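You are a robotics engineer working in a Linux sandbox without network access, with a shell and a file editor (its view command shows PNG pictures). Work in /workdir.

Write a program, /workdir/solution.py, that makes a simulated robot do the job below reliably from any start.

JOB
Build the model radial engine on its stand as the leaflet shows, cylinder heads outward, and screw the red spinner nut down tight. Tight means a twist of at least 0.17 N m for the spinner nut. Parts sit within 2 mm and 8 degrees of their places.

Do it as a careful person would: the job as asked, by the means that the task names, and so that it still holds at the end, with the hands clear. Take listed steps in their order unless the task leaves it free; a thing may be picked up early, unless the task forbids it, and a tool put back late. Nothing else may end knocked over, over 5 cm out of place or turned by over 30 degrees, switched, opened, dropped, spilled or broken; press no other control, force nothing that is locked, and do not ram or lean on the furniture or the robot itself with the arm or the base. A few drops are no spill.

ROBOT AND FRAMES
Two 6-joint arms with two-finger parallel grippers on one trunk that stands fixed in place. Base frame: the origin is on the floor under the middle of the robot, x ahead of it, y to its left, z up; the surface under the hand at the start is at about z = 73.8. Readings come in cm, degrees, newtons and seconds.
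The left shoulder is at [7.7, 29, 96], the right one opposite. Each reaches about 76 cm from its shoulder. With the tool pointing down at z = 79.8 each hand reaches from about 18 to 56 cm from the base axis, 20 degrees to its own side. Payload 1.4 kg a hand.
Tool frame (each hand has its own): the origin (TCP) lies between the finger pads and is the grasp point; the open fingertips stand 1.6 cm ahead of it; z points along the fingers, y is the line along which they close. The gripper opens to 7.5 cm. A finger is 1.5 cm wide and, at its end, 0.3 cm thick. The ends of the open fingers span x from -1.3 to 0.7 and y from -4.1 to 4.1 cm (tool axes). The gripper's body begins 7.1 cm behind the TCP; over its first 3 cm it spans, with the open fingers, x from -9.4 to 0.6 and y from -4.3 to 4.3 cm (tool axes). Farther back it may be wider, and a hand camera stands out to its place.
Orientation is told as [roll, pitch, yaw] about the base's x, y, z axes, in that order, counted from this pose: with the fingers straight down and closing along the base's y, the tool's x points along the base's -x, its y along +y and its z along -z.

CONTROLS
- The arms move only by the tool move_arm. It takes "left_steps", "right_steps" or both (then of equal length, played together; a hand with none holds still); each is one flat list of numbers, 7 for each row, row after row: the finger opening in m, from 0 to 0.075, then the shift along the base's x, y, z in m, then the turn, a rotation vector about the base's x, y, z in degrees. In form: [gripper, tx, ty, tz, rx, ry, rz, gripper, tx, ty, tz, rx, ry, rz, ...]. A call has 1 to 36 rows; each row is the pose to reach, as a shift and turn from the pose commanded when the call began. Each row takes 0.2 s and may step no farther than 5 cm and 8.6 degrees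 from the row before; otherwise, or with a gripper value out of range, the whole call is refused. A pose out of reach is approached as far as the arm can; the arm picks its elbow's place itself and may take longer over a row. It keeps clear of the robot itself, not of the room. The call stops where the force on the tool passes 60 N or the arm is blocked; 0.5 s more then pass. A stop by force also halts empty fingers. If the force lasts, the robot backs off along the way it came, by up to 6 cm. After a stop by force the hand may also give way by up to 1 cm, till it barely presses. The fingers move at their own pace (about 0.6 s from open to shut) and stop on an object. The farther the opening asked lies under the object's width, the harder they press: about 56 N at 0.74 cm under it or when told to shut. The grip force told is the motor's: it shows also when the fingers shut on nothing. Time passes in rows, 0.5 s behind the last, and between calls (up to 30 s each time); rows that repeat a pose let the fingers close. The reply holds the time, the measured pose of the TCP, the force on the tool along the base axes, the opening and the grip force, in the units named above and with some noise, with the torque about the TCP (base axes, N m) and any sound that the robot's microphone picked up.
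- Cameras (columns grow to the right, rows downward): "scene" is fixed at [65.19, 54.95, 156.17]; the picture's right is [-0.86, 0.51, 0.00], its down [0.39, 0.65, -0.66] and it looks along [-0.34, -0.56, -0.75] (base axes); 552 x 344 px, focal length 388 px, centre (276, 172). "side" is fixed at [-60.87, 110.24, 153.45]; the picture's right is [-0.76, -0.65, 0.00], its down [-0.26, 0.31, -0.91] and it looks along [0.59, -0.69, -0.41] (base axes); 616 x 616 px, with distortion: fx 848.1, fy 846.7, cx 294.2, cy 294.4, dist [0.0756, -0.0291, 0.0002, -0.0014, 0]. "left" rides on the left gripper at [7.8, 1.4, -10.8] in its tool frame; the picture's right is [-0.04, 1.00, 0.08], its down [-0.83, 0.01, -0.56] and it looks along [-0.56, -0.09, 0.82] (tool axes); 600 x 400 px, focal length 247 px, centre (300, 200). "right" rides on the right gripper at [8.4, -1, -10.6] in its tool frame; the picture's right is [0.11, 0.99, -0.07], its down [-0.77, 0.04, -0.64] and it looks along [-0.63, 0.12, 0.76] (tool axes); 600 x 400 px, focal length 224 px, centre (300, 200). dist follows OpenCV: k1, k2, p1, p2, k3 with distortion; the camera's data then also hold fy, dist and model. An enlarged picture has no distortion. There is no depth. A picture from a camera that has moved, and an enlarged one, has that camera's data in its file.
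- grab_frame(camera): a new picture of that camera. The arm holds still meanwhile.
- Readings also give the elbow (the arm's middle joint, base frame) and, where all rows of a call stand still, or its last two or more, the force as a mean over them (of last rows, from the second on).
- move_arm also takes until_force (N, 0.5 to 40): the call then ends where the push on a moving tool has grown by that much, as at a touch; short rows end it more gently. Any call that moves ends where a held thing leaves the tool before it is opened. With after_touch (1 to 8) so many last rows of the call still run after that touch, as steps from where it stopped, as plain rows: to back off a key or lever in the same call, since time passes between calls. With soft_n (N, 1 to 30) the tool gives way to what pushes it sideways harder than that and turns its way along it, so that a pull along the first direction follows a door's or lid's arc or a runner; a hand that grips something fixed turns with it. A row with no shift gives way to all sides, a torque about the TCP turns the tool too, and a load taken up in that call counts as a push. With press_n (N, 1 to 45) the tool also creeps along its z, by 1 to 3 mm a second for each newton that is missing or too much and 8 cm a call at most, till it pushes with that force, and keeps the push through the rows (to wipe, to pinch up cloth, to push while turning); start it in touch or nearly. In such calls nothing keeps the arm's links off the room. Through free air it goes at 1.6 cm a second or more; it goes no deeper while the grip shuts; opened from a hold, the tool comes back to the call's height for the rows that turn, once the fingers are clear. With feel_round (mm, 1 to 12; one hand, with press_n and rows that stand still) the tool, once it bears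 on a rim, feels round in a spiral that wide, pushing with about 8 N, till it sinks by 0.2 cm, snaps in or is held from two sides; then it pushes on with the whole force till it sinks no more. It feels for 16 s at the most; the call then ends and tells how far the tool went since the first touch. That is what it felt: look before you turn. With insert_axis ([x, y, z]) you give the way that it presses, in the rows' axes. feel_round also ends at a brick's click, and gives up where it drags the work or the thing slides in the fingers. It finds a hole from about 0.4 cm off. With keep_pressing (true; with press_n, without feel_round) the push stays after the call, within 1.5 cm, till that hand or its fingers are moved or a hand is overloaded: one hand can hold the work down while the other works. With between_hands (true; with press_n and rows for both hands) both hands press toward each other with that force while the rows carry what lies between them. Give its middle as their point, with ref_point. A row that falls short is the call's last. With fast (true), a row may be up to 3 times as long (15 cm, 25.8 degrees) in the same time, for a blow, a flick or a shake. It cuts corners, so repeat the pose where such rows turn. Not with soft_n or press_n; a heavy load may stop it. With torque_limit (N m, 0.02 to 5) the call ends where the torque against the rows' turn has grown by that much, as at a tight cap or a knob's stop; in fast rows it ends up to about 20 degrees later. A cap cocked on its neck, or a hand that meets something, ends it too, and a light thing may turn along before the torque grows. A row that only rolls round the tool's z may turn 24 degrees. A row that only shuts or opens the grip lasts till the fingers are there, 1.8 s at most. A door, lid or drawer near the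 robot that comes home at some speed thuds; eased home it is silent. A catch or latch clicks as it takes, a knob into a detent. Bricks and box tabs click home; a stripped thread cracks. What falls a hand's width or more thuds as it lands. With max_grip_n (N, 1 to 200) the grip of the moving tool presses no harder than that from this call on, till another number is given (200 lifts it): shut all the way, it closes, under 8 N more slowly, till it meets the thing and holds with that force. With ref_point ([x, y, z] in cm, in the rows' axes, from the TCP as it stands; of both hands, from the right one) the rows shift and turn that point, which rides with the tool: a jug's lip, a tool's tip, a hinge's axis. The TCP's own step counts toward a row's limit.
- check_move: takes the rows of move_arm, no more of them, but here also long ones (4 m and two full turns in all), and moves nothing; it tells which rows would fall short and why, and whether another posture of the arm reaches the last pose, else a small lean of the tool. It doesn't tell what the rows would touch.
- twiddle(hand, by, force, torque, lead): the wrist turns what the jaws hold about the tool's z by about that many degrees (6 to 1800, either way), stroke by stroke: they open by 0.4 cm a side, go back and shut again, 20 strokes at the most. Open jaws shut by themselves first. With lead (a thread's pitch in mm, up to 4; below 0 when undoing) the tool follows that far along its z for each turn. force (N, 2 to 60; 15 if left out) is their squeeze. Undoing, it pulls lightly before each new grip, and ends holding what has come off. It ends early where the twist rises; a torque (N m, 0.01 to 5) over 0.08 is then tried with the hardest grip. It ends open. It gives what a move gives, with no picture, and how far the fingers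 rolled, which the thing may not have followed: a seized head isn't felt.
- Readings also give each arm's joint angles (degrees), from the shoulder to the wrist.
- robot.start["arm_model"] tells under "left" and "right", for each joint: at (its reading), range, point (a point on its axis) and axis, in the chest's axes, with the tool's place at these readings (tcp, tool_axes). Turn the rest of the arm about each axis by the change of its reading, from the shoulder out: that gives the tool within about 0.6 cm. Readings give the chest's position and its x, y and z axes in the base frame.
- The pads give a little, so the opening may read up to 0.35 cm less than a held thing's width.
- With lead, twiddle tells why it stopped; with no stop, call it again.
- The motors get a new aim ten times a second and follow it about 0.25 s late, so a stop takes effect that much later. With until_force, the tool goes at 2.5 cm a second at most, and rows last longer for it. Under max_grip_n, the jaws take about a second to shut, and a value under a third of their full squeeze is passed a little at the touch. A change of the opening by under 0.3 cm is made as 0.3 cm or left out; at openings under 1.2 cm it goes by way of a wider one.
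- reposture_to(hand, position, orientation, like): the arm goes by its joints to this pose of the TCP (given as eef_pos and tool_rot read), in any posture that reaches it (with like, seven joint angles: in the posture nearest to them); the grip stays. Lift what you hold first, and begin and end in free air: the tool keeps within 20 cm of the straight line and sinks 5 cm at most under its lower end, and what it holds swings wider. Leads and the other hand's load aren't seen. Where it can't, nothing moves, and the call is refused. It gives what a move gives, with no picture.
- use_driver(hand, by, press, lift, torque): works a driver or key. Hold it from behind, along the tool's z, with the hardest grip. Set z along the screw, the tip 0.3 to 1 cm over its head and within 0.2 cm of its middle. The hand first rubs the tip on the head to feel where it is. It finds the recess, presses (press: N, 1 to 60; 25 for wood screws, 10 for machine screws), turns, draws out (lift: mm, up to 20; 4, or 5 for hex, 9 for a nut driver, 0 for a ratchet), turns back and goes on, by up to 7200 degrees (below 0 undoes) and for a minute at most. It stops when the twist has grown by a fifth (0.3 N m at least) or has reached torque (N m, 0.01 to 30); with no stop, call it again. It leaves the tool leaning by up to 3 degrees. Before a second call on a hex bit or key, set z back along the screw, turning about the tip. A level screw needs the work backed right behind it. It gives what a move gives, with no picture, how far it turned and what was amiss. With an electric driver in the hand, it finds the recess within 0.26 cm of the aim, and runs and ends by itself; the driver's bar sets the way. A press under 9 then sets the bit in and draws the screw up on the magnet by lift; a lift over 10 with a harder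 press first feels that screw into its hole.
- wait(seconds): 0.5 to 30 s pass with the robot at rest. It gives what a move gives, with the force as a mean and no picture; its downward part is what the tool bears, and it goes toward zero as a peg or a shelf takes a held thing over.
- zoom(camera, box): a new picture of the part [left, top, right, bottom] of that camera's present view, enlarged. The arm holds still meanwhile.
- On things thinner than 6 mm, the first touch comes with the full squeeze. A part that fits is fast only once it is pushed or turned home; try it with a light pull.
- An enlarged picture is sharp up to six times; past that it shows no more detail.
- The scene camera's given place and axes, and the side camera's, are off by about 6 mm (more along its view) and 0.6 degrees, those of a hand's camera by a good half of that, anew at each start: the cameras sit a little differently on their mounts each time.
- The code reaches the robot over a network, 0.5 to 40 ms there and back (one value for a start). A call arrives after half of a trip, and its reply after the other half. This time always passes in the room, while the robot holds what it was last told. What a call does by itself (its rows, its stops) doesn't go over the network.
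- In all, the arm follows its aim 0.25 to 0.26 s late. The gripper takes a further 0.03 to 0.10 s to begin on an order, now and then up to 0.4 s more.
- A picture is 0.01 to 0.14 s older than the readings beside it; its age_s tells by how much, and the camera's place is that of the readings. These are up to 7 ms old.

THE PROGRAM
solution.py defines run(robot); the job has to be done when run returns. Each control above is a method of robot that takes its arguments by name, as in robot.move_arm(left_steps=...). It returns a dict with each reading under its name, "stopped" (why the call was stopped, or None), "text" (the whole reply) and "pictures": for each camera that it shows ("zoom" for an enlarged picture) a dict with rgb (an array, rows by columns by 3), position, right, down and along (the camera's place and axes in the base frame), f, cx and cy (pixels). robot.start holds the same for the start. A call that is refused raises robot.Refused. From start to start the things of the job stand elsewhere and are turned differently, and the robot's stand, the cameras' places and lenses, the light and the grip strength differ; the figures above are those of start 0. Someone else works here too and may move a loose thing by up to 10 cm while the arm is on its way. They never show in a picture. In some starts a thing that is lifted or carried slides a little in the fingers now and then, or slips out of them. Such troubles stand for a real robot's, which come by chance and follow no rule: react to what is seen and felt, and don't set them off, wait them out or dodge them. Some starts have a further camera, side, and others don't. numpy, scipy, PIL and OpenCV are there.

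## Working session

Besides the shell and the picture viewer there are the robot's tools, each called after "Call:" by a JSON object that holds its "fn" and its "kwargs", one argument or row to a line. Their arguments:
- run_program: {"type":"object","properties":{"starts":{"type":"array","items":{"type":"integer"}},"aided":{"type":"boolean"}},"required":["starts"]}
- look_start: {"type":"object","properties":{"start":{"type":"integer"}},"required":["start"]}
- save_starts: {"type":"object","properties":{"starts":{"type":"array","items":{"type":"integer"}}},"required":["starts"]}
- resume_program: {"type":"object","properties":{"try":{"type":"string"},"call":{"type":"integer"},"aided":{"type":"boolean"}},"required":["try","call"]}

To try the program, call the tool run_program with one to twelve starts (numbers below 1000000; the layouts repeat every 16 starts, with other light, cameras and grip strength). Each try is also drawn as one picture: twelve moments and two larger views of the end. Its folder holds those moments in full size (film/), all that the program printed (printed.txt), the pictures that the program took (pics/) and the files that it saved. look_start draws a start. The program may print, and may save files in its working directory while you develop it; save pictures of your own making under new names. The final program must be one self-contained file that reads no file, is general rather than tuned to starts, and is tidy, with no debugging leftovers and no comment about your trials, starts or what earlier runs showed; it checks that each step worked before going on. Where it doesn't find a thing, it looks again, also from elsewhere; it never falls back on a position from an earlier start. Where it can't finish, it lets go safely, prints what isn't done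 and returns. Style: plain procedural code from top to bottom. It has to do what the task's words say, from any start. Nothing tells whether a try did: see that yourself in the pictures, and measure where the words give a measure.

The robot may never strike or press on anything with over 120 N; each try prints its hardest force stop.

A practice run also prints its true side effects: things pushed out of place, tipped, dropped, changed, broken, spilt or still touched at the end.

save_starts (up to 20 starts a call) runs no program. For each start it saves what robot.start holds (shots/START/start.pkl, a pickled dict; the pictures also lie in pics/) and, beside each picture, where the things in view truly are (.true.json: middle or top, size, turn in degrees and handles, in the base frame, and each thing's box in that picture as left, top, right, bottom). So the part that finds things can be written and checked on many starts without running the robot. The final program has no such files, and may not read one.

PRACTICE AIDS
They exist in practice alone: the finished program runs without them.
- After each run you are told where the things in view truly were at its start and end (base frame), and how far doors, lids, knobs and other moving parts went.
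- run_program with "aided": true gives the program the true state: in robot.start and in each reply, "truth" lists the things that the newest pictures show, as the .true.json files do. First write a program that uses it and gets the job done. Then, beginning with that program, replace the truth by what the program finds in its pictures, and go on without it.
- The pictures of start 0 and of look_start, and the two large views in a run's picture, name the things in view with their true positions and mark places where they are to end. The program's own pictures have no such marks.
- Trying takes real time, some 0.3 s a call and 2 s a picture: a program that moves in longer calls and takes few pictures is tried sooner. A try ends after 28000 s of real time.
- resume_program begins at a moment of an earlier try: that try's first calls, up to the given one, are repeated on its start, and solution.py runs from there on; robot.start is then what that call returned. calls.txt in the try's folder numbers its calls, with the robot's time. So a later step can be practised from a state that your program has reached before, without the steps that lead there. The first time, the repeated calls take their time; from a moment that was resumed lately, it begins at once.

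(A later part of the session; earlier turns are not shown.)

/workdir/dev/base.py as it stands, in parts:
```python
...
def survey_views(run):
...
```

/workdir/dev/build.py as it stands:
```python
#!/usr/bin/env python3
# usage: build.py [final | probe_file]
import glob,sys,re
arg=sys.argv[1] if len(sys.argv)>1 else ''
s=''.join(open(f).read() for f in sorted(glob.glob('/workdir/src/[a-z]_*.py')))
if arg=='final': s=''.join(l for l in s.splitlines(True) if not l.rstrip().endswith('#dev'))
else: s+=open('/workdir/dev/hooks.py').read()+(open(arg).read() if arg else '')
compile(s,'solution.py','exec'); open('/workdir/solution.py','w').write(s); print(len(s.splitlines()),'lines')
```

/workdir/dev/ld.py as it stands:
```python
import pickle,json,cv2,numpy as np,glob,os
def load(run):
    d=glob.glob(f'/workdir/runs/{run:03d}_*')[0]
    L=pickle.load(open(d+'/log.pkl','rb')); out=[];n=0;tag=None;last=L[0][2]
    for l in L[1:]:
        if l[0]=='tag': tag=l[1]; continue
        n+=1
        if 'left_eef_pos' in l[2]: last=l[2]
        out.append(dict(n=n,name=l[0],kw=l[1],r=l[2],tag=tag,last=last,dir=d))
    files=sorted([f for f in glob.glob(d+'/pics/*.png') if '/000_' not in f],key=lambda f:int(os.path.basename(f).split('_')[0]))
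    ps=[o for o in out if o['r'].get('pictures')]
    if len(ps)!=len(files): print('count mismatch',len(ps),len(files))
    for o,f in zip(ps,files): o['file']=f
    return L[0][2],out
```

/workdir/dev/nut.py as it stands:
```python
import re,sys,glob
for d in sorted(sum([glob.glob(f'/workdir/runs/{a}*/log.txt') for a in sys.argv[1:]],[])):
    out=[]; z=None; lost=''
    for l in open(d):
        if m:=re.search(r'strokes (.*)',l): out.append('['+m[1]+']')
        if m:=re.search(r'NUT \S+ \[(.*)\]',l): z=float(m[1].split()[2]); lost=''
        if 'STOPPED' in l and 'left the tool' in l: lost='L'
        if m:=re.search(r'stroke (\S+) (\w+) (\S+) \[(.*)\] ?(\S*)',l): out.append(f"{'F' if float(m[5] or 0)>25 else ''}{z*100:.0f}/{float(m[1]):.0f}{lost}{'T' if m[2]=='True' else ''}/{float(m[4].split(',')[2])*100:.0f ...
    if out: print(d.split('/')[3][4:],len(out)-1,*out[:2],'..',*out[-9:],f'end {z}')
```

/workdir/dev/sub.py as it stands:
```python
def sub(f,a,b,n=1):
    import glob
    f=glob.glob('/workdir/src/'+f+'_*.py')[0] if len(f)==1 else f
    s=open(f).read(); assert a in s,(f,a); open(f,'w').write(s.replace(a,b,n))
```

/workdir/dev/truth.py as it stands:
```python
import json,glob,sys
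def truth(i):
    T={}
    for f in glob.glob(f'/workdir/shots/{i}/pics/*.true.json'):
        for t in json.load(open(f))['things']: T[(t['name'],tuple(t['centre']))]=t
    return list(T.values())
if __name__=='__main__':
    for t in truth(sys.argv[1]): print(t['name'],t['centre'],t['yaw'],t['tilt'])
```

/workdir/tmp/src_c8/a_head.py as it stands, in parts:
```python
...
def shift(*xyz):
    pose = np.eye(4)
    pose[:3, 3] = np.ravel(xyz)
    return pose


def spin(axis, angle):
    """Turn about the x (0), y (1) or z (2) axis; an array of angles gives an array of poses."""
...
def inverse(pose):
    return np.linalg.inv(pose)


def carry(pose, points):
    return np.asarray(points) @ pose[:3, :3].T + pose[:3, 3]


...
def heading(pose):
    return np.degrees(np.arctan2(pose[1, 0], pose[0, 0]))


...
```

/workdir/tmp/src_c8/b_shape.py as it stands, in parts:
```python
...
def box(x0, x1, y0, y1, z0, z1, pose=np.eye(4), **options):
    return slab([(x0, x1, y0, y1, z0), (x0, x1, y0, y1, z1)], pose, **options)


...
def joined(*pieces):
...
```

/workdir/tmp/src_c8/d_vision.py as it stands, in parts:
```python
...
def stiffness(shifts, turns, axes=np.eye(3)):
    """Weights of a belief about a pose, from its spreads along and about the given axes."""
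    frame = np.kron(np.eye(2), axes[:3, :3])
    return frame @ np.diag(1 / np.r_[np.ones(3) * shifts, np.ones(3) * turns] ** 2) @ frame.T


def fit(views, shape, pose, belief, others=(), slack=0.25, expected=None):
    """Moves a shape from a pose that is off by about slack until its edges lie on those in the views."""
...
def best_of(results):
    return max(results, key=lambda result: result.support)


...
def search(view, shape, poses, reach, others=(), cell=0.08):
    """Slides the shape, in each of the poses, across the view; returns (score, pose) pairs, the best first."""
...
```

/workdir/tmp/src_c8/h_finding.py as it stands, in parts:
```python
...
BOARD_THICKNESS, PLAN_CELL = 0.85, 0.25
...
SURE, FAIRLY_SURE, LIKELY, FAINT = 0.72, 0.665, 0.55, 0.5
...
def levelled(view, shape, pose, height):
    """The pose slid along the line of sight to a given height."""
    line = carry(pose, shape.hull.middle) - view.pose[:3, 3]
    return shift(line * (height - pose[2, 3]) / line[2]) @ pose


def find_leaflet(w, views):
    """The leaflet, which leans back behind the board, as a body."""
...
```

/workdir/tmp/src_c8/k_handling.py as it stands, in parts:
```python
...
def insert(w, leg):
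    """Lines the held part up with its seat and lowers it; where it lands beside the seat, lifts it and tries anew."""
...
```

View /workdir/tmp/m.png

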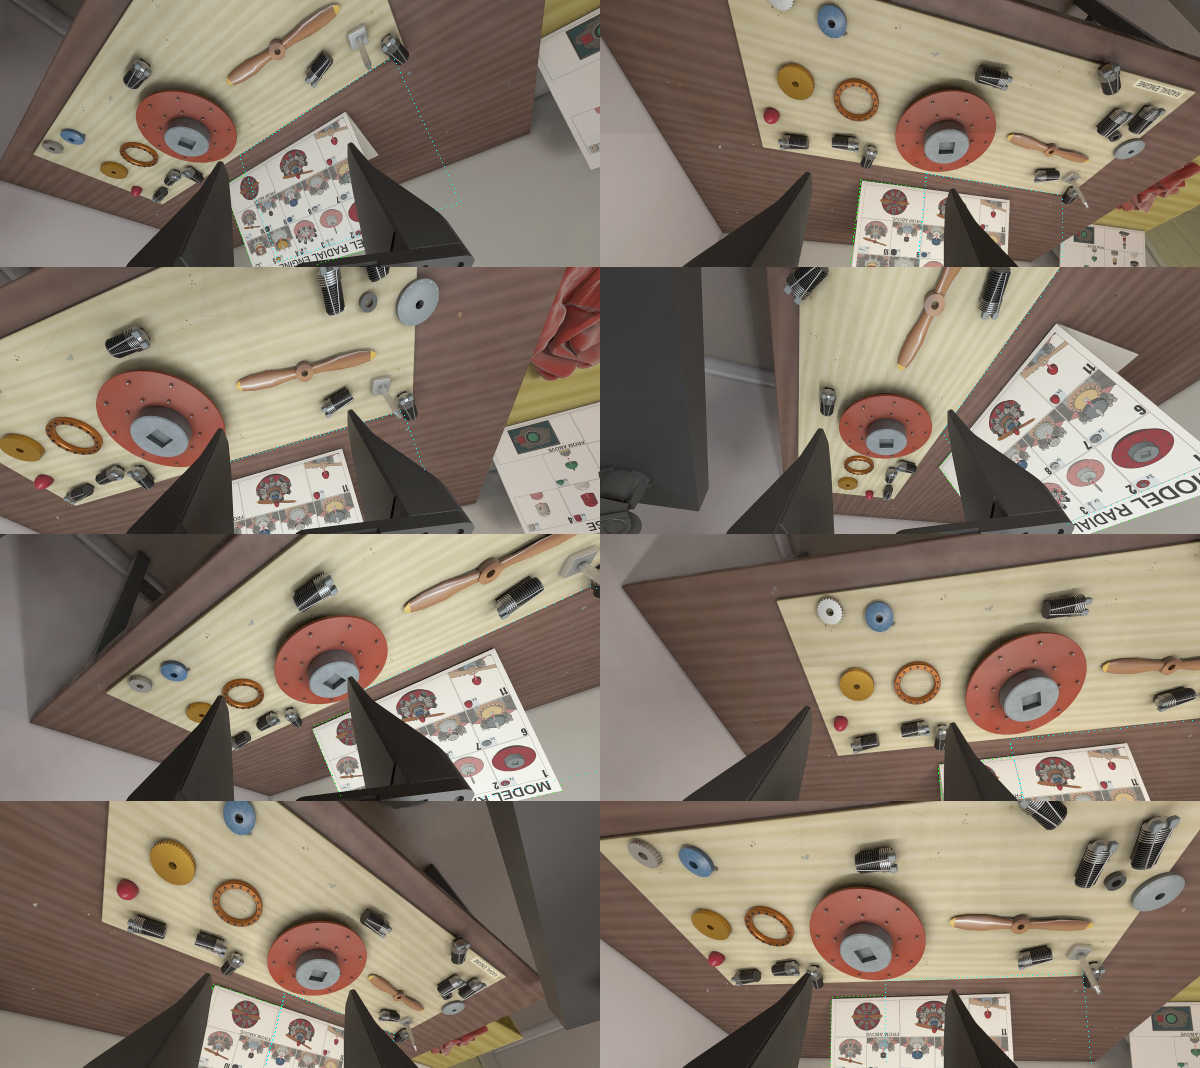

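```bash
cd /workdir && cat > tmp/leaf3.py <<'E'
exec(open('/workdir/dev/base.py').read())
runs={}
for d in sorted(glob.glob('runs/02[4-8]_*')): runs[int(d.split('start')[1])]=os.path.basename(d)
last=[]
def note(*a): last[:]=a
for s in sorted(runs,key=lambda s:(s%16,s))[int(sys.argv[1])::2]:
    w,V=survey_views(runs[s]); t=time.time(); L=find_leaflet(w,V)
    r=inverse(w.board)@L[1]
    print(f'{s%16:2d} {s:3d} sup {last[2]:.2f} back {r[0,3]-w.edges[1]:.1f} y {r[1,3]-(w.edges[2]+w.edges[3])/2:.1f} z {r[2,3]:.1f} turn {heading(r):.1f} size {np.ptp(L[0].hull.corners[:,1])/42.6:.2f} kit {w.scale:.2f} {time.time()-t:.0f}s',flush=True)
E
(python3 tmp/leaf3.py 0 > tmp/a.txt & python3 tmp/leaf3.py 1 > tmp/b.txt; wait); sort -n tmp/a.txt tmp/b.txt
```

```text
 0  32 sup 0.92 back 4.5 y 2.4 z -0.9 turn 2.0 size 1.00 kit 0.94 3s
 0  96 sup 0.92 back 4.5 y 2.6 z -0.7 turn 2.2 size 1.00 kit 0.94 3s
 1  17 sup 0.90 back 5.0 y 1.2 z -0.5 turn -2.9 size 1.00 kit 1.06 3s
 1  49 sup 0.89 back 4.9 y 1.1 z -0.5 turn -2.8 size 1.00 kit 1.06 3s
 2   2 sup 0.92 back 4.5 y 6.1 z -0.8 turn -1.3 size 1.00 kit 1.00 3s
 2  98 sup 0.90 back 4.6 y 6.1 z -1.0 turn -1.2 size 1.00 kit 0.99 3s
 3   3 sup 0.90 back 4.7 y -0.2 z -0.4 turn 7.2 size 0.98 kit 1.02 4s
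 3  67 sup 0.87 back 5.4 y -0.8 z -0.8 turn 7.8 size 0.98 kit 1.01 3s
 4  52 sup 0.92 back 6.5 y -3.2 z -0.7 turn -8.4 size 1.00 kit 0.99 3s
 4  84 sup 0.90 back 6.3 y -3.1 z -0.5 turn -8.2 size 1.00 kit 0.99 4s
 5   5 sup 0.89 back 2.4 y 4.2 z -0.6 turn -2.6 size 1.00 kit 1.02 4s
 5  69 sup 0.89 back 2.4 y 4.2 z -0.7 turn -1.8 size 1.00 kit 1.02 4s
 6   6 sup 0.94 back 3.9 y 4.8 z -0.3 turn -1.2 size 0.98 kit 1.05 4s
 6  70 sup 0.94 back 3.9 y 4.8 z -0.4 turn -1.2 size 0.98 kit 1.05 4s
 7  23 sup 0.91 back 4.0 y -5.0 z -0.6 turn -3.8 size 1.00 kit 1.01 3s
 7 103 sup 0.87 back 4.5 y -5.3 z -1.0 turn -5.0 size 0.98 kit 1.01 3s
 8  24 sup 0.62 back -0.3 y 17.6 z -0.1 turn -0.6 size 0.94 kit 1.01 3s
 8 104 sup 0.67 back 1.6 y 3.6 z -1.7 turn -3.8 size 0.98 kit 1.01 3s
 9  57 sup 0.91 back 6.0 y -0.2 z -0.4 turn 5.6 size 0.98 kit 0.96 3s
10  58 sup 0.90 back 4.0 y -3.8 z -0.6 turn 0.6 size 1.00 kit 1.00 3s
10 106 sup 0.91 back 3.9 y -3.8 z -0.6 turn 0.8 size 1.00 kit 1.00 3s
11  11 sup 0.88 back 4.4 y -5.9 z -0.6 turn 2.7 size 1.00 kit 0.96 3s
12  28 sup 0.75 back 0.0 y 5.5 z -0.5 turn 1.9 size 1.02 kit 1.01 3s
12  60 sup 0.92 back 4.6 y 5.7 z -0.6 turn -0.4 size 1.00 kit 1.01 3s
12 108 sup 0.95 back 4.5 y 5.6 z -0.6 turn -0.9 size 1.00 kit 1.01 3s
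13  13 sup 0.83 back 4.4 y -8.6 z -0.9 turn 3.5 size 1.00 kit 1.05 3s
13  77 sup 0.84 back 4.3 y -8.6 z -0.8 turn 3.4 size 1.00 kit 1.05 4s
14  14 sup 0.92 back 5.7 y -1.2 z -0.6 turn -8.8 size 1.00 kit 0.93 3s
14  30 sup 0.93 back 5.8 y -1.0 z -0.8 turn -8.6 size 1.00 kit 0.93 3s
14 110 sup 0.94 back 5.8 y -1.1 z -0.8 turn -8.9 size 1.00 kit 0.93 3s
15  15 sup 0.93 back 5.1 y 5.1 z -0.7 turn -8.0 size 1.00 kit 0.96 3s
15  47 sup 0.93 back 5.0 y 5.2 z -0.7 turn -8.1 size 1.00 kit 0.96 3s
15 111 sup 0.92 back 5.2 y 5.0 z -0.7 turn -8.5 size 1.00 kit 0.96 3s
```

```bash
cd /workdir && grep -n "def find_leaflet" -A 24 src/h_finding.py
```

```text
55:def find_leaflet(w, views):
56-    """The leaflet, which leans back behind the board, as a body."""
57-    views = [Record(rgb=cv2.resize(view.rgb, None, fx=0.25, fy=0.25, interpolation=cv2.INTER_AREA), pose=view.pose,
58-                    f=view.f / 4, centre=(view.centre + 0.5) / 4 - 0.5, own=view.own) for view in views]
59-    sheet = box(0, 0.2, -21.3, 21.3, 0.4, 30.7, spin(1, 30))
60-    shapes = [scaled(sheet, size) for size in np.arange(0.94, 1.07, 0.02)]
61-    poses = [w.board @ shift(w.edges[1] + back, 0, -BOARD_THICKNESS) @ spin(2, turn)
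62-             for back, turn in product((1, 5, 9), range(-15, 16, 5))]
63-    found, belief = [], stiffness((3, 3, 0.3), (0.5, 0.5, 5))
64-    for shape, view in product(shapes[1::2], views):
65-        score, pose = search(view, shape, poses, 17, cell=0.5)[0]
66-        found.append((score, shape, levelled(view, shape, pose, poses[0][2, 3])))
67-    found.sort(key=lambda one: -one[0])
68-    first = best_of(fit(views, shape, pose, belief, slack=1.0) for _, shape, pose in found[:4])
69-    start = shift(*first.pose[:2, 3], poses[0][2, 3]) @ spin(2, heading(first.pose))
70-    first = best_of(fit(views, shapes[3], start @ shift(0, aside, 0), belief, slack=1.0) for aside in range(-16, 17, 2))
71-    start = shift(*first.pose[:2, 3], poses[0][2, 3]) @ spin(2, heading(first.pose))
72-    result, shape = max([(fit(views, shape, start, belief, slack=1.0), shape) for shape in shapes],
73-                        key=lambda one: one[0].support)
74-    note("leaflet", first.support, result.support, carry(inverse(w.board), result.pose[:3, 3]))  #dev
75-    return (shape, result.pose) if result.support > LIKELY else None
76-
77-
78-def on_stand(w, point):
79-    return length(point[:2] - w.stand[:2, 3]) < PLATE_RADIUS * w.scale + 0.5 and point[2] > w.stand[2, 3] + 2.5
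```

```bash
cd /workdir && python3 - <<'E'
f='src/h_finding.py'; L=open(f).read().split('\n')
new='''    sheet = joined(box(0, 0.2, -21.3, 21.3, 0.4, 30.7, spin(1, 30)))
    poses = [w.board @ shift(w.edges[1] + back, 0, -BOARD_THICKNESS) @ spin(2, turn)
             for back, turn in product((1, 5, 9), range(-15, 16, 5))]
    belief, height = stiffness((3, 3, 0.3), (0.5, 0.5, 5)), poses[0][2, 3]
    result = best_of(fit(views, sheet, levelled(view, sheet, pose, height), belief, slack=1.0)
                     for view in views for _, pose in search(view, sheet, poses, 17, cell=0.5)[:3])
    start = shift(*result.pose[:2, 3], height) @ spin(2, heading(result.pose))
    result = best_of([result] + [fit(views, sheet, start @ shift(back, aside, 0), belief, slack=1.0)
                                 for back, aside in product((0, 3, 6), range(-16, 17, 2))])
    note("leaflet", 0, result.support, carry(inverse(w.board), result.pose[:3, 3]))  #dev
    return (sheet, result.pose) if result.support > LIKELY else None'''
L[58:75]=new.split('\n'); open(f,'w').write('\n'.join(L))
E
sed -i "s/for d in sorted(glob.glob('runs\/02\[4-8\]_\*')): runs\[int(d.split('start')\[1\])\]=os.path.basename(d)/for d in sorted(glob.glob('runs\/02[4-8]_*')): runs[int(d.split('start')[1])+1600*int(d[5:8])]=os.path.basename(d)/" tmp/leaf3.py
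(python3 tmp/leaf3.py 0 > tmp/a.txt & python3 tmp/leaf3.py 1 > tmp/b.txt; wait); sort -n tmp/a.txt tmp/b.txt | awk '{print $1,$2%1600,$4,$6,$8,$10,$12,$17}' | paste - - -
```

```text
0 32 0.92 4.5 2.4 -0.9 2.0 5s	0 96 0.93 4.5 2.6 -0.7 2.2 5s	1 17 0.90 5.0 1.2 -0.5 -2.9 6s
1 49 0.90 4.9 1.1 -0.5 -2.9 5s	1 49 0.89 4.9 1.1 -0.5 -2.8 5s	2 2 0.92 4.5 6.1 -0.8 -1.3 5s
2 98 0.90 4.6 6.1 -1.0 -1.2 5s	3 3 0.90 5.1 -0.5 -0.7 8.4 5s	3 67 0.82 5.7 -1.0 -1.1 8.3 5s
4 52 0.93 6.5 -3.2 -0.7 -8.5 5s	4 84 0.90 6.3 -3.1 -0.5 -8.1 5s	5 5 0.89 2.4 4.2 -0.6 -2.6 6s
5 69 0.89 2.5 4.2 -0.7 -1.8 5s	6 6 0.93 4.4 5.1 -0.7 -2.8 5s	6 70 0.94 4.3 5.1 -0.7 -2.6 5s
7 23 0.91 4.0 -5.0 -0.6 -3.8 5s	7 103 0.86 4.2 -5.1 -0.8 -3.1 5s	8 24 0.90 6.1 3.7 -0.9 1.5 5s
8 24 0.89 6.1 3.7 -0.9 1.7 5s	8 104 0.90 6.0 3.8 -0.7 1.8 5s	9 57 0.86 5.7 -0.1 -0.2 6.9 5s
9 57 0.84 6.3 -0.4 -0.9 6.9 5s	10 58 0.91 4.0 -3.9 -0.6 0.7 6s	10 106 0.91 3.9 -3.8 -0.6 0.8 5s
11 11 0.88 4.4 -5.9 -0.6 2.7 5s	11 11 0.89 4.5 -5.9 -0.7 2.9 5s	11 11 0.88 4.4 -5.9 -0.7 2.7 5s
12 28 0.90 4.7 5.8 -0.7 -0.7 5s	12 60 0.92 4.6 5.7 -0.6 -0.4 5s	12 108 0.95 4.5 5.6 -0.6 -0.9 5s
13 13 0.83 4.4 -8.6 -0.9 3.5 6s	13 77 0.84 4.3 -8.6 -0.8 3.4 6s	14 14 0.92 5.7 -1.2 -0.6 -8.8 6s
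14 30 0.93 5.8 -1.0 -0.8 -8.6 5s	14 30 0.93 5.8 -1.0 -0.8 -8.6 5s	14 110 0.94 5.8 -1.1 -0.8 -8.9 5s
15 15 0.93 5.1 5.1 -0.7 -8.0 5s	15 47 0.94 5.1 5.2 -0.7 -8.1 5s	15 111 0.92 5.2 5.0 -0.7 -8.5 4s
```

```bash
cd /workdir && tail -32 runs/028_start104/log.txt | cut -c1-190; tail -28 runs/028_start104/calls.txt | cut -c1-200
```

```text
[1622s c627 p290] stroke 149.6 False 2.52 [0.06, -0.09, 0.05] 11.7
[1632s c632 p292] engine 0.77 3911 [ 0.07  0.19  0.05  0.41 -0.01 -0.21] 
[1632s c632 p292] NUT 0.88 [ 0.01  0.02  0.33 -0.19  0.33  0.  ]
[1695s c635 p292] stroke 149.81 False 2.54 [0.07, -0.04, 0.05] 13.4
[1704s c640 p294] engine 0.77 3856 [ 0.03  0.1   0.03  0.16  0.1  -0.19] 
[1704s c640 p294] NUT 0.86 [ 0.01 -0.01  0.28  0.17  0.37  0.  ]
[1778s c643 p294] stroke 149.57 False 2.56 [0.03, -0.04, 0.05] 12.5
[1787s c648 p296] engine 0.77 3915 [ 0.02  0.15  0.04  0.17  0.09 -0.17] 
[1787s c648 p296] NUT 0.87 [ 0.01 -0.01  0.23  0.19  0.15  0.  ]
[1863s c651 p296] stroke 149.78 False 2.52 [0.12, -0.06, 0.09] 12.1
[1872s c656 p298] engine 0.78 3889 [ 0.06  0.13  0.04  0.11 -0.   -0.17] 
[1872s c656 p298] NUT 0.87 [ 0.01 -0.02  0.17 -0.31 -0.22 -0.  ]
[1951s c659 p298] stroke 149.81 False 2.54 [0.09, -0.08, 0.03] 13.7
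[1960s c664 p300] engine 0.76 3903 [ 0.06  0.16  0.04  0.43 -0.02 -0.26] 
[1960s c664 p300] NUT 0.88 [ 0.03  0.02  0.16 -0.52 -0.23 -0.  ]
[2031s c667 p300] stroke 149.92 False 2.56 [0.04, -0.06, 0.07] 13.8
[2040s c672 p302] engine 0.77 3845 [ 0.01  0.16  0.02  0.28  0.12 -0.21] 
[2040s c672 p302] NUT 0.86 [-0.02 -0.01  0.11 -0.61  1.05  0.01]
[2126s c675 p302] stroke 149.68 False 2.52 [0.08, -0.06, 0.06] 12.2
[2135s c680 p304] engine 0.76 3871 [ 0.03  0.16  0.01  0.37 -0.01 -0.23] 
[2135s c680 p304] NUT 0.86 [-0.01  0.01  0.07 -0.71  1.12  0.01]
[2220s c683 p304] stroke 148.69 True 2.5 [0.06, -0.07, 0.22] 13.5
[2229s c688 p306] engine 0.76 3841 [ 0.04  0.17  0.06  0.28  0.01 -0.26] 
[2229s c688 p306] NUT 0.86 [-0.   -0.    0.07  1.55  1.81  0.01]
[2243s c690 p306] KEY stopped in row 3 (right hand) the torque grew by the amount asked; the commanded pose is now the measured one
[2243s c690 p306] STOPPED stopped in row 3 (right hand): the torque grew by the amount asked; the commanded pose is now the measured one []
[2243s c690 p306] stroke 0.38 True 2.52 [-0.03, 0.0, 0.06] 52.9
[2249s c695 p308] engine 0.76 3790 [ 0.02  0.12 -0.02  0.33  0.1  -0.29] 
[2249s c695 p308] NUT 0.85 [-0.    0.    0.04  0.1   1.05  0.01]
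[2262s c697 p308] KEY stopped in row 4 (right hand) the torque grew by the amount asked; the commanded pose is now the measured one
[2262s c697 p308] STOPPED stopped in row 4 (right hand): the torque grew by the amount asked; the commanded pose is now the measured one []
[2262s c697 p308] stroke 0.13 True 2.52 [0.02, 0.03, 0.05] 52.9
676 1058.7 s move_arm
677 1062.7 s move_arm
678 1066.5 s move_arm
679 1066.5 s zoom
680 1066.5 s zoom
681 1068.9 s move_arm
682 1074.8 s move_arm
683 1080.5 s move_arm
684 1081.9 s move_arm
685 1085.9 s move_arm
686 1089.6 s move_arm
687 1089.7 s zoom
688 1089.7 s zoom
689 1091.5 s move_arm
690 1092.9 s move_arm
691 1094.2 s move_arm
692 1095.0 s reposture_to
693 1096.1 s move_arm
694 1096.1 s zoom
695 1096.1 s zoom
696 1098.0 s move_arm
697 1099.1 s move_arm
698 1100.4 s move_arm
699 1101.5 s move_arm
700 1103.9 s move_arm
701 1104.7 s reposture_to
702 1108.7 s move_arm
703 1111.2 s move_arm
```

```bash
cd /workdir && cat > tmp/probe_undo.py <<'E'
import numpy as np
from scipy.spatial.transform import Rotation as R
def run(robot):
    h = min(("left", "right"), key=lambda h: robot.start[h + "_eef_pos"][2])
    g = robot.start[h + "_finger_gap"] / 100
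    print(h, robot.start[h + "_eef_pos"], robot.start[h + "_tool_rot"], g)
    rot = lambda r: R.from_euler("xyz", r[h + "_tool_rot"], degrees=True)
    mv = lambda g, a, **k: robot.move_arm(**{h + "_steps": [g, 0, 0, 0, 0, 0, a] * 3}, **k)
    def sweep(g, r0, n):
        out = []
        for k in range(n):
            r = mv(g, 0.7)
            out.append(f"{(rot(r) * rot(r0).inv()).as_rotvec(degrees=True)[2]:.1f}/{r[h + '_torque'][2]:.2f}")
        print(*out)
    sweep(g, mv(g, 0), 8)
    mv(g, -5.6)
    sweep(0, mv(0, 0, max_grip_n=200), 50)
E
cp tmp/probe_undo.py solution.py
```

```text
(no output)
```

Call:
{"fn": "resume_program", "kwargs": {
  "try": "028_start104",
  "call": 698,
  "aided": true
}}

```text
start 104: the program ran to its end; ended at 1169 s after 61 calls; force stops 0; side effects: re spinner is still touched; picture: runs/029_start104/film.png
truly, at the start (base frame, cm): engine stand middle [47.2, -5.2, 77.0], turned -61.0 degrees; model crankshaft middle [45.4, 31.9, 78.9], turned -177.0 degrees; finned cylinder middle [58.2, -22.2, 75.4], turned 108.0 degrees; finned cylinder middle [34.1, -4.3, 75.4], turned 103.0 degrees; finned cylinder middle [27.5, 27.9, 75.4], turned -155.0 degrees; finned cylinder middle [30.6, 23.1, 75.4], turned -167.0 degrees; finned cylinder middle [59.7, -16.5, 75.4], turned -177.0 degrees; finned cylinder middle [47.0, 24.3, 75.4], turned -60.0 degrees; finned cylinder middle [49.5, 37.1, 75.4], turned -153.0 degrees; finned cylinder middle [62.6, -31.8, 75.4], turned -71.0 degrees; finned cylinder middle [25.7, 13.5, 75.4], turned -114.0 degrees; ignition ring middle [48.8, -23.1, 74.5], turned 128.0 degrees; large brass gear middle [49.7, -33.5, 74.6], turned 149.0 degrees; gear cover middle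 [33.6, 35.1, 74.6], turned 37.0 degrees; small steel gear middle [38.1, -37.3, 74.5], turned -97.0 degrees; nose case middle [38.3, -30.3, 74.6], turned 25.0 degrees
truly, at the end (base frame, cm): engine stand middle [47.2, -5.2, 77.0], turned -61.0 degrees; model crankshaft middle [47.2, -5.3, 83.8], turned 120.0 degrees; finned cylinder middle [41.0, -1.5, 78.5], turned 149.0 degrees; finned cylinder middle [51.7, -10.9, 78.5], turned -51.0 degrees; finned cylinder middle [42.4, -10.6, 78.5], turned -132.0 degrees; finned cylinder middle [40.0, -6.3, 78.5], turned -171.0 degrees; finned cylinder middle [47.0, -12.4, 78.5], turned -91.0 degrees; finned cylinder middle [49.8, 1.5, 78.5], turned 69.0 degrees; finned cylinder middle [44.8, 1.6, 78.5], turned 109.0 degrees; finned cylinder middle [54.3, -6.6, 78.5], turned -11.0 degrees; finned cylinder middle [53.5, -1.7, 78.5], turned 29.0 degrees; ignition ring middle [47.2, -5.2, 80.5], turned 122.0 degrees; large brass gear middle [47.2, -5.2, 80.7], turned -3.0 degrees; gear cover middle [47.2, -5.2, 82.0], turned 55.0 degrees; small steel gear middle [47.1, -5.3, 83.3], turned 126.0 degrees; nose case middle [47.1, -5.3, 84.6], turned -126.0 degrees
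right [47.26, -4.23, 90.41] [-4.1, -7.3, 110.9] 0.0373
0.0/0.00 0.3/-0.02 0.9/-0.04 1.9/-0.01 2.6/-0.03 3.3/-0.07 3.9/-0.04 4.5/-0.02
0.2/-0.04 0.7/-0.07 1.2/-0.06 1.7/-0.08 2.4/-0.11 2.7/-0.14 3.1/-0.24 3.5/-0.24 4.3/-0.22 5.1/-0.25 5.7/-0.26 6.4/-0.20 7.2/-0.25 8.1/-0.24 8.6/-0.26 9.3/-0.26 10.2/-0.24 10.6/-0.26 11.6/-0.21 12.2/-0.20 13.2/-0.20 13.8/-0.20 14.4/-0.16 15.0/-0.14 15.8/-0.21 16.5/-0.20 17.2/-0.18 18.1/-0.19 19.0/-0.16 19.5/-0.17 20.4/-0.14 21.0/-0.14 21.9/-0.11 22.6/-0.12 23.1/-0.10 24.0/-0.10 24.7/-0.11 25.3/-0.11 26.3/-0.12 27.2/-0.09 27.7/-0.06 28.5/-0.14 29.1/-0.09 30.1/-0.11 30.4/-0.10 31.5/-0.06 32.0/-0.07 32.9/-0.05 33.6/-0.06 34.3/-0.05
```

```bash
cd /workdir; python3 dev/build.py final; python3 dev/nut.py 024 025 026 027 | awk '{printf "%s %s %s %s ", $1,$3,$4,$5; for(i=NF-7;i<=NF;i++) printf "%s ", $i; print ""}'; grep -B4 "STAND TURNED" runs/02[4-8]_*/log.txt | grep "stroke\|TURNED" | cut -c1-170; grep -il "crack" runs/02[4-8]_*/log.txt
```

```text
2051 lines
start11 [left 23 45.0] 4/109/12 4/108/52 3/13T/13 3/108/50 3/12T/9 3/11T/8 end -0.0 
start13 [right 29 22.5] 19/140/9 14/140/7 12/138/37 11/138/24 11/1T/5 11/1T/5 end 0.07 
start2 [right 31 7.5] 6/149/4 6/148/23 5/112L/1 4/112L/-1 4/2T/7 6/0T/6 end 0.06 
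start3 [right 31 0.0] 17/150/5 18/149/8 7/149/5 4/149/13 9/1T/8 7/0T/8 end -0.08 
start5 [right 25 37.5] 1/119/26 2/119/18 2/120/3 4/119/26 3/1T/6 1/1T/5 end 0.02 
start6 [right 23 52.5] 18/110/1 15/109/10 11/110/7 8/109/35 6/1T/12 7/1T/16 end 0.07 
start17 [right 31 7.5] 11/150/0 6/150/7 2/120L/6 4/111L/1 3/1T/3 4/0T/6 end 0.1 
start23 [right 31 7.5] 14/150/8 10/150/2 8/149/16 9/148/35 4/0T/8 4/0T/8 end 0.22 
start24 [right 31 7.5] 5/106L/10 12/78L/-5 4/110L/-1 9/114L/5 12/2T/9 14/1T/8 end 0.09 
start28 [right 28 37.5] 3/134/27 3/134/28 3/134/28 3/134/27 3/1T/7 2/8T/4 end 0.05 
start30 [right 31 7.5] 3/149/20 11/150L/2 13/148/25 9/148/20 9/0T/1 8/1T/-2 end 0.09 
start32 [right 30 37.5] 16/144/8 12/145/8 8/145/4 6/144/28 5/1T/14 3/1T/18 end 0.09 
start47 [left 25 37.5] 16/120/8 11/120/8 8/120/6 6/118/28 5/1T/16 6/1T/11 end 0.07 
start11 [left 23 45.0] 9/110/7 5/110/5 3/110/8 F3/44/36 F3/9T/10 F2/11T/16 end 0.02 
start24 [right 31 15.0] 22/149/6 19/150/6 16/149/7 9/149/16 7/0T/2 F7/16T/8 end 0.09 
start30 [right 31 7.5] 30/150/10 27/149/9 22/150/7 14/150/4 14/116T/2 F15/10T/4 end 0.07 
start52 [left 31 15.0] 20/150/8 15/150/2 11/60T/-1 F11/45/8 9/126T/1 F5/8T/3 end 0.07 
start58 [right 29 37.5] 21/140/8 17/140/9 12/140/5 11/140/5 8/58T/-6 F5/24T/5 end 0.01 
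start60 [right 28 37.5] 19/135/5 14/135/11 12/135/7 6/134/19 F3/12T/7 F5/7T/9 end 0.09 
start11 [left 23 45.0] F8/19/9 7/110/7 F3/20/12 3/19T/-6 F3/19T/32 F1/9T/1 end 0.01 
start49 [right 31 7.5] 19/150/6 20/149/7 F13/19/21 8/1T/2 F-2/14T/6 F-9/0T/2 end -0.09 
start57 [right 31 7.5] 14/150/10 11/150/10 13/150/8 0/142T/-2 F-3/13T/6 F-1/0T/4 end -0.01 
start67 [right 31 0.0] F20/19/9 7/28T/3 F18/18/25 9/24T/-1 F18/3T/10 F19/0T/9 end 0.19 
start69 [right 25 37.5] 12/120/5 11/120/8 7/120/7 3/23T/1 F3/18T/51 F3/1T/6 end 0.03 
start70 [right 23 52.5] 10/109/11 F6/19T/28 F2/19/20 6/1T/6 F6/2T/8 F5/1T/8 end 0.05 
start77 [right 30 30.0] F10/20/7 8/145/10 F6/19/24 3/1T/-2 F5/5T/6 F4/1T/9 end 0.04 
start84 [left 31 15.0] 11/149/2 6/65T/-5 F2/19/20 4/2T/-2 F6/3T/5 F3/2T/6 end 0.03 
```

```bash
cd /workdir && sed -e 's/r = mv(g, 0.7)/r = mv(g, -1.0); out += [str(r[k]) for k in r if "sound" in k and r[k]]/; s/mv(g, -5.6)/mv(g, 8)/; s/max_grip_n=200), 50)/max_grip_n=200), 90)/' tmp/probe_undo.py > solution.py
```

```text
(no output)
```

Call:
{"fn": "resume_program", "kwargs": {
  "try": "028_start104",
  "call": 698,
  "aided": true
}}

```text
start 104: the program ran to its end; ended at 1215 s after 101 calls; force stops 0; side effects: re spinner is still touched; picture: runs/030_start104/film.png
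truly, at the start (base frame, cm): engine stand middle [47.2, -5.2, 77.0], turned -61.0 degrees; model crankshaft middle [45.4, 31.9, 78.9], turned -177.0 degrees; finned cylinder middle [58.2, -22.2, 75.4], turned 108.0 degrees; finned cylinder middle [34.1, -4.3, 75.4], turned 103.0 degrees; finned cylinder middle [27.5, 27.9, 75.4], turned -155.0 degrees; finned cylinder middle [30.6, 23.1, 75.4], turned -167.0 degrees; finned cylinder middle [59.7, -16.5, 75.4], turned -177.0 degrees; finned cylinder middle [47.0, 24.3, 75.4], turned -60.0 degrees; finned cylinder middle [49.5, 37.1, 75.4], turned -153.0 degrees; finned cylinder middle [62.6, -31.8, 75.4], turned -71.0 degrees; finned cylinder middle [25.7, 13.5, 75.4], turned -114.0 degrees; ignition ring middle [48.8, -23.1, 74.5], turned 128.0 degrees; large brass gear middle [49.7, -33.5, 74.6], turned 149.0 degrees; gear cover middle [33.6, 35.1, 74.6], turned 37.0 degrees; small steel gear middle [38.1, -37.3, 74.5], turned -97.0 degrees; nose case middle [38.3, -30.3, 74.6], turned 25.0 degrees
truly, at the end (base frame, cm): engine stand middle [46.4, -3.7, 77.0], turned -98.0 degrees; finned cylinder middle [43.6, 2.9, 78.5], turned 112.0 degrees; finned cylinder middle [46.7, -11.0, 78.5], turned -87.0 degrees; finned cylinder middle [39.4, -5.3, 78.5], turned -168.0 degrees; finned cylinder middle [40.0, -0.4, 78.5], turned 153.0 degrees; finned cylinder middle [42.0, -9.4, 78.5], turned -127.0 degrees; finned cylinder middle [52.4, 0.2, 78.5], turned 33.0 degrees; finned cylinder middle [48.5, 3.2, 78.5], turned 72.0 degrees; finned cylinder middle [51.3, -9.1, 78.5], turned -48.0 degrees; finned cylinder middle [53.5, -4.6, 78.5], turned -8.0 degrees; ignition ring middle [46.5, -3.6, 80.5], turned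 86.0 degrees; large brass gear middle [46.6, -3.6, 81.1], turned -41.0 degrees; gear cover middle [46.8, -3.4, 82.5], turned 17.0 degrees; small steel gear middle [47.0, -3.3, 83.7], turned 89.0 degrees; nose case middle [47.2, -3.1, 84.9], turned -163.0 degrees; propeller collar middle [47.4, -3.0, 86.2], turned 169.0 degrees
right [47.26, -4.23, 90.41] [-4.1, -7.3, 110.9] 0.0373
-1.1/0.04 -2.3/0.03 -3.5/0.03 -4.1/0.05 -5.2/0.05 -6.3/0.05 -6.9/0.05 -8.3/0.03
-0.2/0.04 -0.4/0.10 -0.6/0.26 -0.9/0.43 -1.1/0.49 -1.7/0.51 -2.7/0.55 -4.3/0.50 -5.3/0.42 -6.2/0.50 -7.3/0.46 -8.3/0.50 -8.9/0.57 -9.8/0.61 -10.3/0.64 -11.1/0.73 -11.6/0.76 -11.9/0.89 -12.8/0.86 -13.5/0.94 -14.1/1.03 -16.8/0.70 -17.1/0.84 -17.4/0.95 -18.2/1.01 -18.5/1.02 -21.3/0.73 -21.7/0.88 -22.0/0.98 -23.1/0.92 -25.8/0.67 -26.1/0.79 -26.4/0.88 -26.8/0.99 -29.7/0.69 -30.0/0.83 -30.3/0.87 -31.0/1.00 -31.4/1.05 -33.7/0.83 -34.0/0.98 -34.4/1.06 -36.9/0.82 -37.1/0.91 -37.5/1.03 -37.9/1.06 -41.2/0.70 -41.5/0.78 -41.8/0.92 -42.3/1.06 -42.8/1.10 -45.6/0.80 -46.0/0.92 -46.4/1.06 -46.8/1.15 -48.7/0.98 -49.0/1.01 -49.5/1.11 -51.5/0.96 -52.0/1.10 -52.5/1.09 -53.6/1.05 -55.0/1.01 -58.4/0.67 -59.5/0.65 -60.0/0.71 -61.0/0.77 -61.7/0.80 -62.4/0.79 -64.0/0.82 -64.4/0.89 -65.5/0.91 -68.0/0.70 -68.2/0.74 -70.6/0.49 -71.2/0.56 -71.7/0.68 -73.0/0.52 -73.4/0.72 -74.4/0.66 -75.6/0.63 -76.5/0.64 -77.2/0.64 -79.2/0.57 -80.2/0.52 -81.1/0.52 -82.3/0.50 -84.2/0.36 -84.7/0.36 -85.9/0.39
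```

```bash
cd /workdir && grep "stroke \|STOPPED" runs/028_start98/log.txt | tail -10 | cut -c1-120; tail -9 runs/028_start98/calls.txt; cp tmp/probe_undo.py solution.py
```

```text
[2337s c633 p287] stroke 149.74 False 2.52 [0.07, -0.02, 0.06] 14.2
[2383s c640 p289] STOPPED stopped in row 10 (right hand): the torque grew by the amount asked; the commanded pose is now
[2383s c640 p289] stroke 37.26 True 2.48 [0.03, -0.04, -0.02] 14.0
[2439s c647 p291] stroke 18.63 False 2.48 [0.0, 0.12, 0.22] 51.1
[2460s c653 p293] STOPPED stopped in row 3 (right hand): the torque grew by the amount asked; the commanded pose is now 
[2460s c653 p293] stroke 1.02 True 2.48 [-0.03, 0.01, 0.0] 13.9
[2486s c660 p295] STOPPED stopped in row 5 (right hand): the torque grew by the amount asked; the commanded pose is now 
[2486s c660 p295] stroke 1.91 True 2.48 [0.01, -0.06, 0.06] 51.2
[2507s c667 p297] STOPPED stopped in row 3 (right hand): the torque grew by the amount asked; the commanded pose is now 
[2507s c667 p297] stroke 0.57 True 2.48 [-0.03, 0.02, 0.05] 50.9
665 1067.9 s zoom
666 1069.7 s move_arm
667 1070.9 s move_arm
668 1072.3 s move_arm
669 1073.4 s move_arm
670 1075.7 s move_arm
671 1076.5 s reposture_to
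672 1080.6 s move_arm
673 1083.1 s move_arm
```

Call:
{"fn": "resume_program", "kwargs": {
  "try": "028_start98",
  "call": 668,
  "aided": true
}}

```text
start 98: the program ran to its end; ended at 1141 s after 61 calls; force stops 0; side effects: re spinner is still touched; picture: runs/031_start98/film.png
truly, at the start (base frame, cm): engine stand middle [42.1, -8.2, 77.6], turned -93.0 degrees; model crankshaft middle [56.3, 21.7, 79.5], turned 123.0 degrees; finned cylinder middle [44.3, -46.0, 76.1], turned 150.0 degrees; finned cylinder middle [28.0, -18.7, 76.1], turned 63.0 degrees; finned cylinder middle [51.0, 28.1, 76.1], turned 173.0 degrees; finned cylinder middle [40.2, 19.5, 76.1], turned 158.0 degrees; finned cylinder middle [21.7, -21.3, 76.1], turned -50.0 degrees; finned cylinder middle [53.8, 12.1, 76.1], turned -94.0 degrees; finned cylinder middle [34.9, 13.0, 76.1], turned -112.0 degrees; finned cylinder middle [45.2, -35.4, 76.1], turned -77.0 degrees; finned cylinder middle [26.0, -8.3, 76.1], turned 10.0 degrees; ignition ring middle [37.0, -30.4, 75.1], turned -106.0 degrees; large brass gear middle [29.5, 1.8, 75.3], turned -146.0 degrees; gear cover middle [31.7, -40.9, 75.3], turned 46.0 degrees; small steel gear middle [21.3, -39.8, 75.2], turned 22.0 degrees; nose case middle [30.3, -26.2, 75.3], turned 127.0 degrees
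truly, at the end (base frame, cm): engine stand middle [42.1, -8.2, 77.6], turned -93.0 degrees; model crankshaft middle [42.0, -8.2, 84.3], turned 88.0 degrees; finned cylinder middle [42.9, -15.2, 79.1], turned -83.0 degrees; finned cylinder middle [49.2, -8.5, 79.1], turned -3.0 degrees; finned cylinder middle [38.9, -1.8, 79.1], turned 118.0 degrees; finned cylinder middle [43.7, -1.2, 79.1], turned 77.0 degrees; finned cylinder middle [35.3, -10.2, 79.1], turned -163.0 degrees; finned cylinder middle [38.2, -14.1, 79.1], turned -123.0 degrees; finned cylinder middle [35.5, -5.4, 79.1], turned 157.0 degrees; finned cylinder middle [47.8, -3.9, 79.1], turned 37.0 degrees; finned cylinder middle [47.3, -13.1, 79.1], turned -43.0 degrees; ignition ring middle [42.1, -8.2, 81.1], turned -101.0 degrees; large brass gear middle [42.1, -8.2, 81.3], turned -175.0 degrees; gear cover middle [42.0, -8.2, 82.6], turned -87.0 degrees; small steel gear middle [42.0, -8.2, 83.9], turned -99.0 degrees; nose case middle [42.0, -8.2, 85.1], turned 94.0 degrees
right [42.36, -8.0, 90.4] [-0.8, -5.6, 109.4] 0.036699999999999997
0.1/0.01 0.4/-0.06 1.3/-0.01 2.1/-0.04 2.4/-0.03 3.1/0.01 3.9/0.03 4.6/-0.04
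0.3/-0.04 0.3/-0.05 1.0/-0.03 1.6/-0.08 2.4/-0.13 2.7/-0.17 3.3/-0.19 3.8/-0.20 4.3/-0.21 5.0/-0.21 5.8/-0.20 6.4/-0.24 7.4/-0.19 7.9/-0.24 8.6/-0.25 9.4/-0.19 10.1/-0.19 10.7/-0.13 11.3/-0.20 12.4/-0.18 13.2/-0.16 13.9/-0.16 14.6/-0.16 15.0/-0.18 15.6/-0.15 16.3/-0.14 17.0/-0.15 17.8/-0.13 18.7/-0.15 19.5/-0.14 20.4/-0.12 20.9/-0.11 21.9/-0.10 22.5/-0.12 23.1/-0.10 24.2/-0.12 24.7/-0.10 25.4/-0.09 25.9/-0.14 26.9/-0.07 27.6/-0.07 28.3/-0.06 29.1/-0.08 30.0/-0.09 30.4/-0.03 31.4/-0.04 31.9/-0.05 32.9/-0.06 33.4/-0.05 34.0/-0.07
```

```bash
cd /workdir && cat > solution.py <<'E'
import numpy as np
from scipy.spatial.transform import Rotation as R
def run(robot):
    h = min(("left", "right"), key=lambda h: robot.start[h + "_eef_pos"][2])
    g = robot.start[h + "_finger_gap"] / 100
    rot = lambda r: R.from_euler("xyz", r[h + "_tool_rot"], degrees=True)
    mv = lambda g, a, **k: robot.move_arm(**{h + "_steps": [g, 0, 0, 0, 0, 0, a] * 3}, **k)
    r0 = mv(0, 0, max_grip_n=200)
    def sweep(a, n, most=9):
        out = []
        for k in range(n):
            r = mv(0, a)
            out.append(f"{(rot(r) * rot(r0).inv()).as_rotvec(degrees=True)[2]:.1f}/{r[h + '_torque'][2]:.2f}")
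            if r[h + '_torque'][2] > most: break
        print(*out, r[h + "_wrist_force"])
    sweep(1.5, 24); sweep(-1.5, 40, 0.75); sweep(1.5, 34); sweep(-1.5, 45, 0.75)
E
```

```text
(no output)
```

Call:
{"fn": "resume_program", "kwargs": {
  "try": "028_start98",
  "call": 668,
  "aided": true
}}

```text
start 98: the program ran to its end; ended at 1222 s after 133 calls; force stops 0; side effects: re spinner is still touched; picture: runs/032_start98/film.png
truly, at the start (base frame, cm): engine stand middle [42.1, -8.2, 77.6], turned -93.0 degrees; model crankshaft middle [56.3, 21.7, 79.5], turned 123.0 degrees; finned cylinder middle [44.3, -46.0, 76.1], turned 150.0 degrees; finned cylinder middle [28.0, -18.7, 76.1], turned 63.0 degrees; finned cylinder middle [51.0, 28.1, 76.1], turned 173.0 degrees; finned cylinder middle [40.2, 19.5, 76.1], turned 158.0 degrees; finned cylinder middle [21.7, -21.3, 76.1], turned -50.0 degrees; finned cylinder middle [53.8, 12.1, 76.1], turned -94.0 degrees; finned cylinder middle [34.9, 13.0, 76.1], turned -112.0 degrees; finned cylinder middle [45.2, -35.4, 76.1], turned -77.0 degrees; finned cylinder middle [26.0, -8.3, 76.1], turned 10.0 degrees; ignition ring middle [37.0, -30.4, 75.1], turned -106.0 degrees; large brass gear middle [29.5, 1.8, 75.3], turned -146.0 degrees; gear cover middle [31.7, -40.9, 75.3], turned 46.0 degrees; small steel gear middle [21.3, -39.8, 75.2], turned 22.0 degrees; nose case middle [30.3, -26.2, 75.3], turned 127.0 degrees
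truly, at the end (base frame, cm): engine stand middle [41.7, -8.0, 77.6], turned -110.0 degrees; finned cylinder middle [40.6, -15.0, 79.1], turned -100.0 degrees; finned cylinder middle [48.5, -10.4, 79.1], turned -20.0 degrees; finned cylinder middle [40.5, -1.0, 79.1], turned 101.0 degrees; finned cylinder middle [45.3, -1.7, 79.1], turned 60.0 degrees; finned cylinder middle [34.6, -8.0, 79.1], turned -179.0 degrees; finned cylinder middle [36.3, -12.6, 79.1], turned -140.0 degrees; finned cylinder middle [36.3, -3.4, 79.1], turned 140.0 degrees; finned cylinder middle [48.5, -5.5, 79.1], turned 20.0 degrees; finned cylinder middle [45.4, -14.1, 79.1], turned -60.0 degrees; ignition ring middle [41.7, -8.0, 81.1], turned -118.0 degrees; large brass gear middle [41.8, -8.0, 81.3], turned 165.0 degrees; gear cover middle [41.8, -8.0, 82.6], turned -107.0 degrees; small steel gear middle [41.8, -8.0, 83.9], turned -119.0 degrees; nose case middle [41.8, -8.0, 85.1], turned 74.0 degrees; propeller collar middle [41.8, -8.0, 86.3], turned 164.0 degrees
0.4/-0.03 1.7/-0.06 3.0/-0.05 3.7/-0.20 5.4/-0.21 6.7/-0.18 8.6/-0.22 9.6/-0.21 11.5/-0.21 12.9/-0.16 14.6/-0.14 16.1/-0.18 17.9/-0.14 19.4/-0.14 21.1/-0.16 22.1/-0.13 23.9/-0.14 25.6/-0.13 26.9/-0.07 28.5/-0.08 30.6/-0.07 31.6/-0.06 33.6/-0.06 34.6/-0.04 [0.8, 0.5, 1.1]
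34.2/0.02 33.2/0.05 31.7/0.06 30.2/0.06 28.7/0.05 27.2/0.07 26.0/0.10 24.1/0.06 22.9/0.08 21.1/0.15 20.1/0.11 18.2/0.10 17.1/0.16 15.4/0.14 14.1/0.11 12.5/0.14 11.2/0.15 9.9/0.19 8.2/0.16 7.1/0.18 5.6/0.19 4.2/0.23 2.2/0.20 0.7/0.23 -0.1/0.27 -0.6/0.47 -0.9/0.65 -1.8/0.73 -3.5/0.76 [-4.1, -3.6, -0.1]
-3.4/0.51 -3.3/0.36 -3.0/0.16 -2.4/-0.05 -1.2/0.04 0.3/-0.10 1.0/-0.15 2.5/-0.22 4.0/-0.21 5.2/-0.22 6.7/-0.20 8.4/-0.19 9.9/-0.19 11.4/-0.16 13.3/-0.21 14.7/-0.16 16.2/-0.14 17.7/-0.12 19.2/-0.16 21.1/-0.09 22.4/-0.10 24.2/-0.07 25.5/-0.07 26.9/-0.06 28.9/-0.06 30.4/-0.03 32.0/-0.05 33.4/-0.05 34.9/-0.07 36.6/-0.07 37.7/-0.02 39.3/-0.07 40.6/-0.07 41.9/-0.05 [0.1, 0.2, 0.2]
41.6/0.00 40.8/0.02 38.9/0.02 37.6/0.04 36.0/0.04 34.7/0.05 33.3/-0.01 31.8/0.05 30.1/0.08 28.7/0.01 27.2/0.02 25.6/0.08 24.2/0.05 22.5/0.13 21.2/0.08 19.8/0.09 18.5/0.12 16.8/0.13 15.4/0.14 14.1/0.15 12.4/0.16 11.0/0.16 9.6/0.17 7.9/0.18 6.8/0.20 5.2/0.17 4.1/0.18 2.1/0.22 1.0/0.18 -0.6/0.24 -1.8/0.20 -2.9/0.34 -3.1/0.51 -3.5/0.69 -4.5/0.71 -6.8/0.60 -7.6/0.72 -9.6/0.62 -10.6/0.72 -11.9/0.72 -14.0/0.58 -15.0/0.68 -17.0/0.59 -17.9/0.74 -19.4/0.69 [-3.2, -2.7, 0.4]
```

```bash
cd /workdir && python3 - <<'E'
import sys; sys.path.insert(0,'dev')
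from sub import sub
sub('m','''with short, hard ones: until two in a row reach the twist
    that is wanted, or the whole stand turns along."""''','''with short, hard ones: until three in a row reach the
    twist that is wanted, or the whole stand turns along."""''')
sub('m','while seen and stops < 2 and','while seen and stops < 3 and')
sub('m','            stops = 2\n','            stops = 3\n')
sub('m','return stops == 2 and','return stops == 3 and')
E
python3 dev/build.py final && python3 dev/lint.py; grep -n "#dev\|note(\|open(\|pickle\|truth" solution.py; grep -n "^\s*#[^-]*$\|  # " solution.py; md5sum solution.py; cp solution.py tmp/final_a.py
```

```text
2051 lines
unused globals {'run'}
no doc []
long [] lines 2051
928:# Shares of a shape's edges that a picture has to bear out.
1236:# Viewpoints: the point looked at (ahead of the stand and toward the arm's side), distance, bearing and tilt.
1342:# Each hold: the point between the pads, how far the tips reach past it, the width, yaws, rolls, pitches, and a cost.
1692:    if part.kind.name == "propeller":  # its blades may turn
1761:        wide = 0.4 * seat[:2, 0] * (part.kind.name == "cylinder" and start > place.rim + 1)  # of the crankcase's edge
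9b9460776272c1dfbab898e36fb4fd16  solution.py
```

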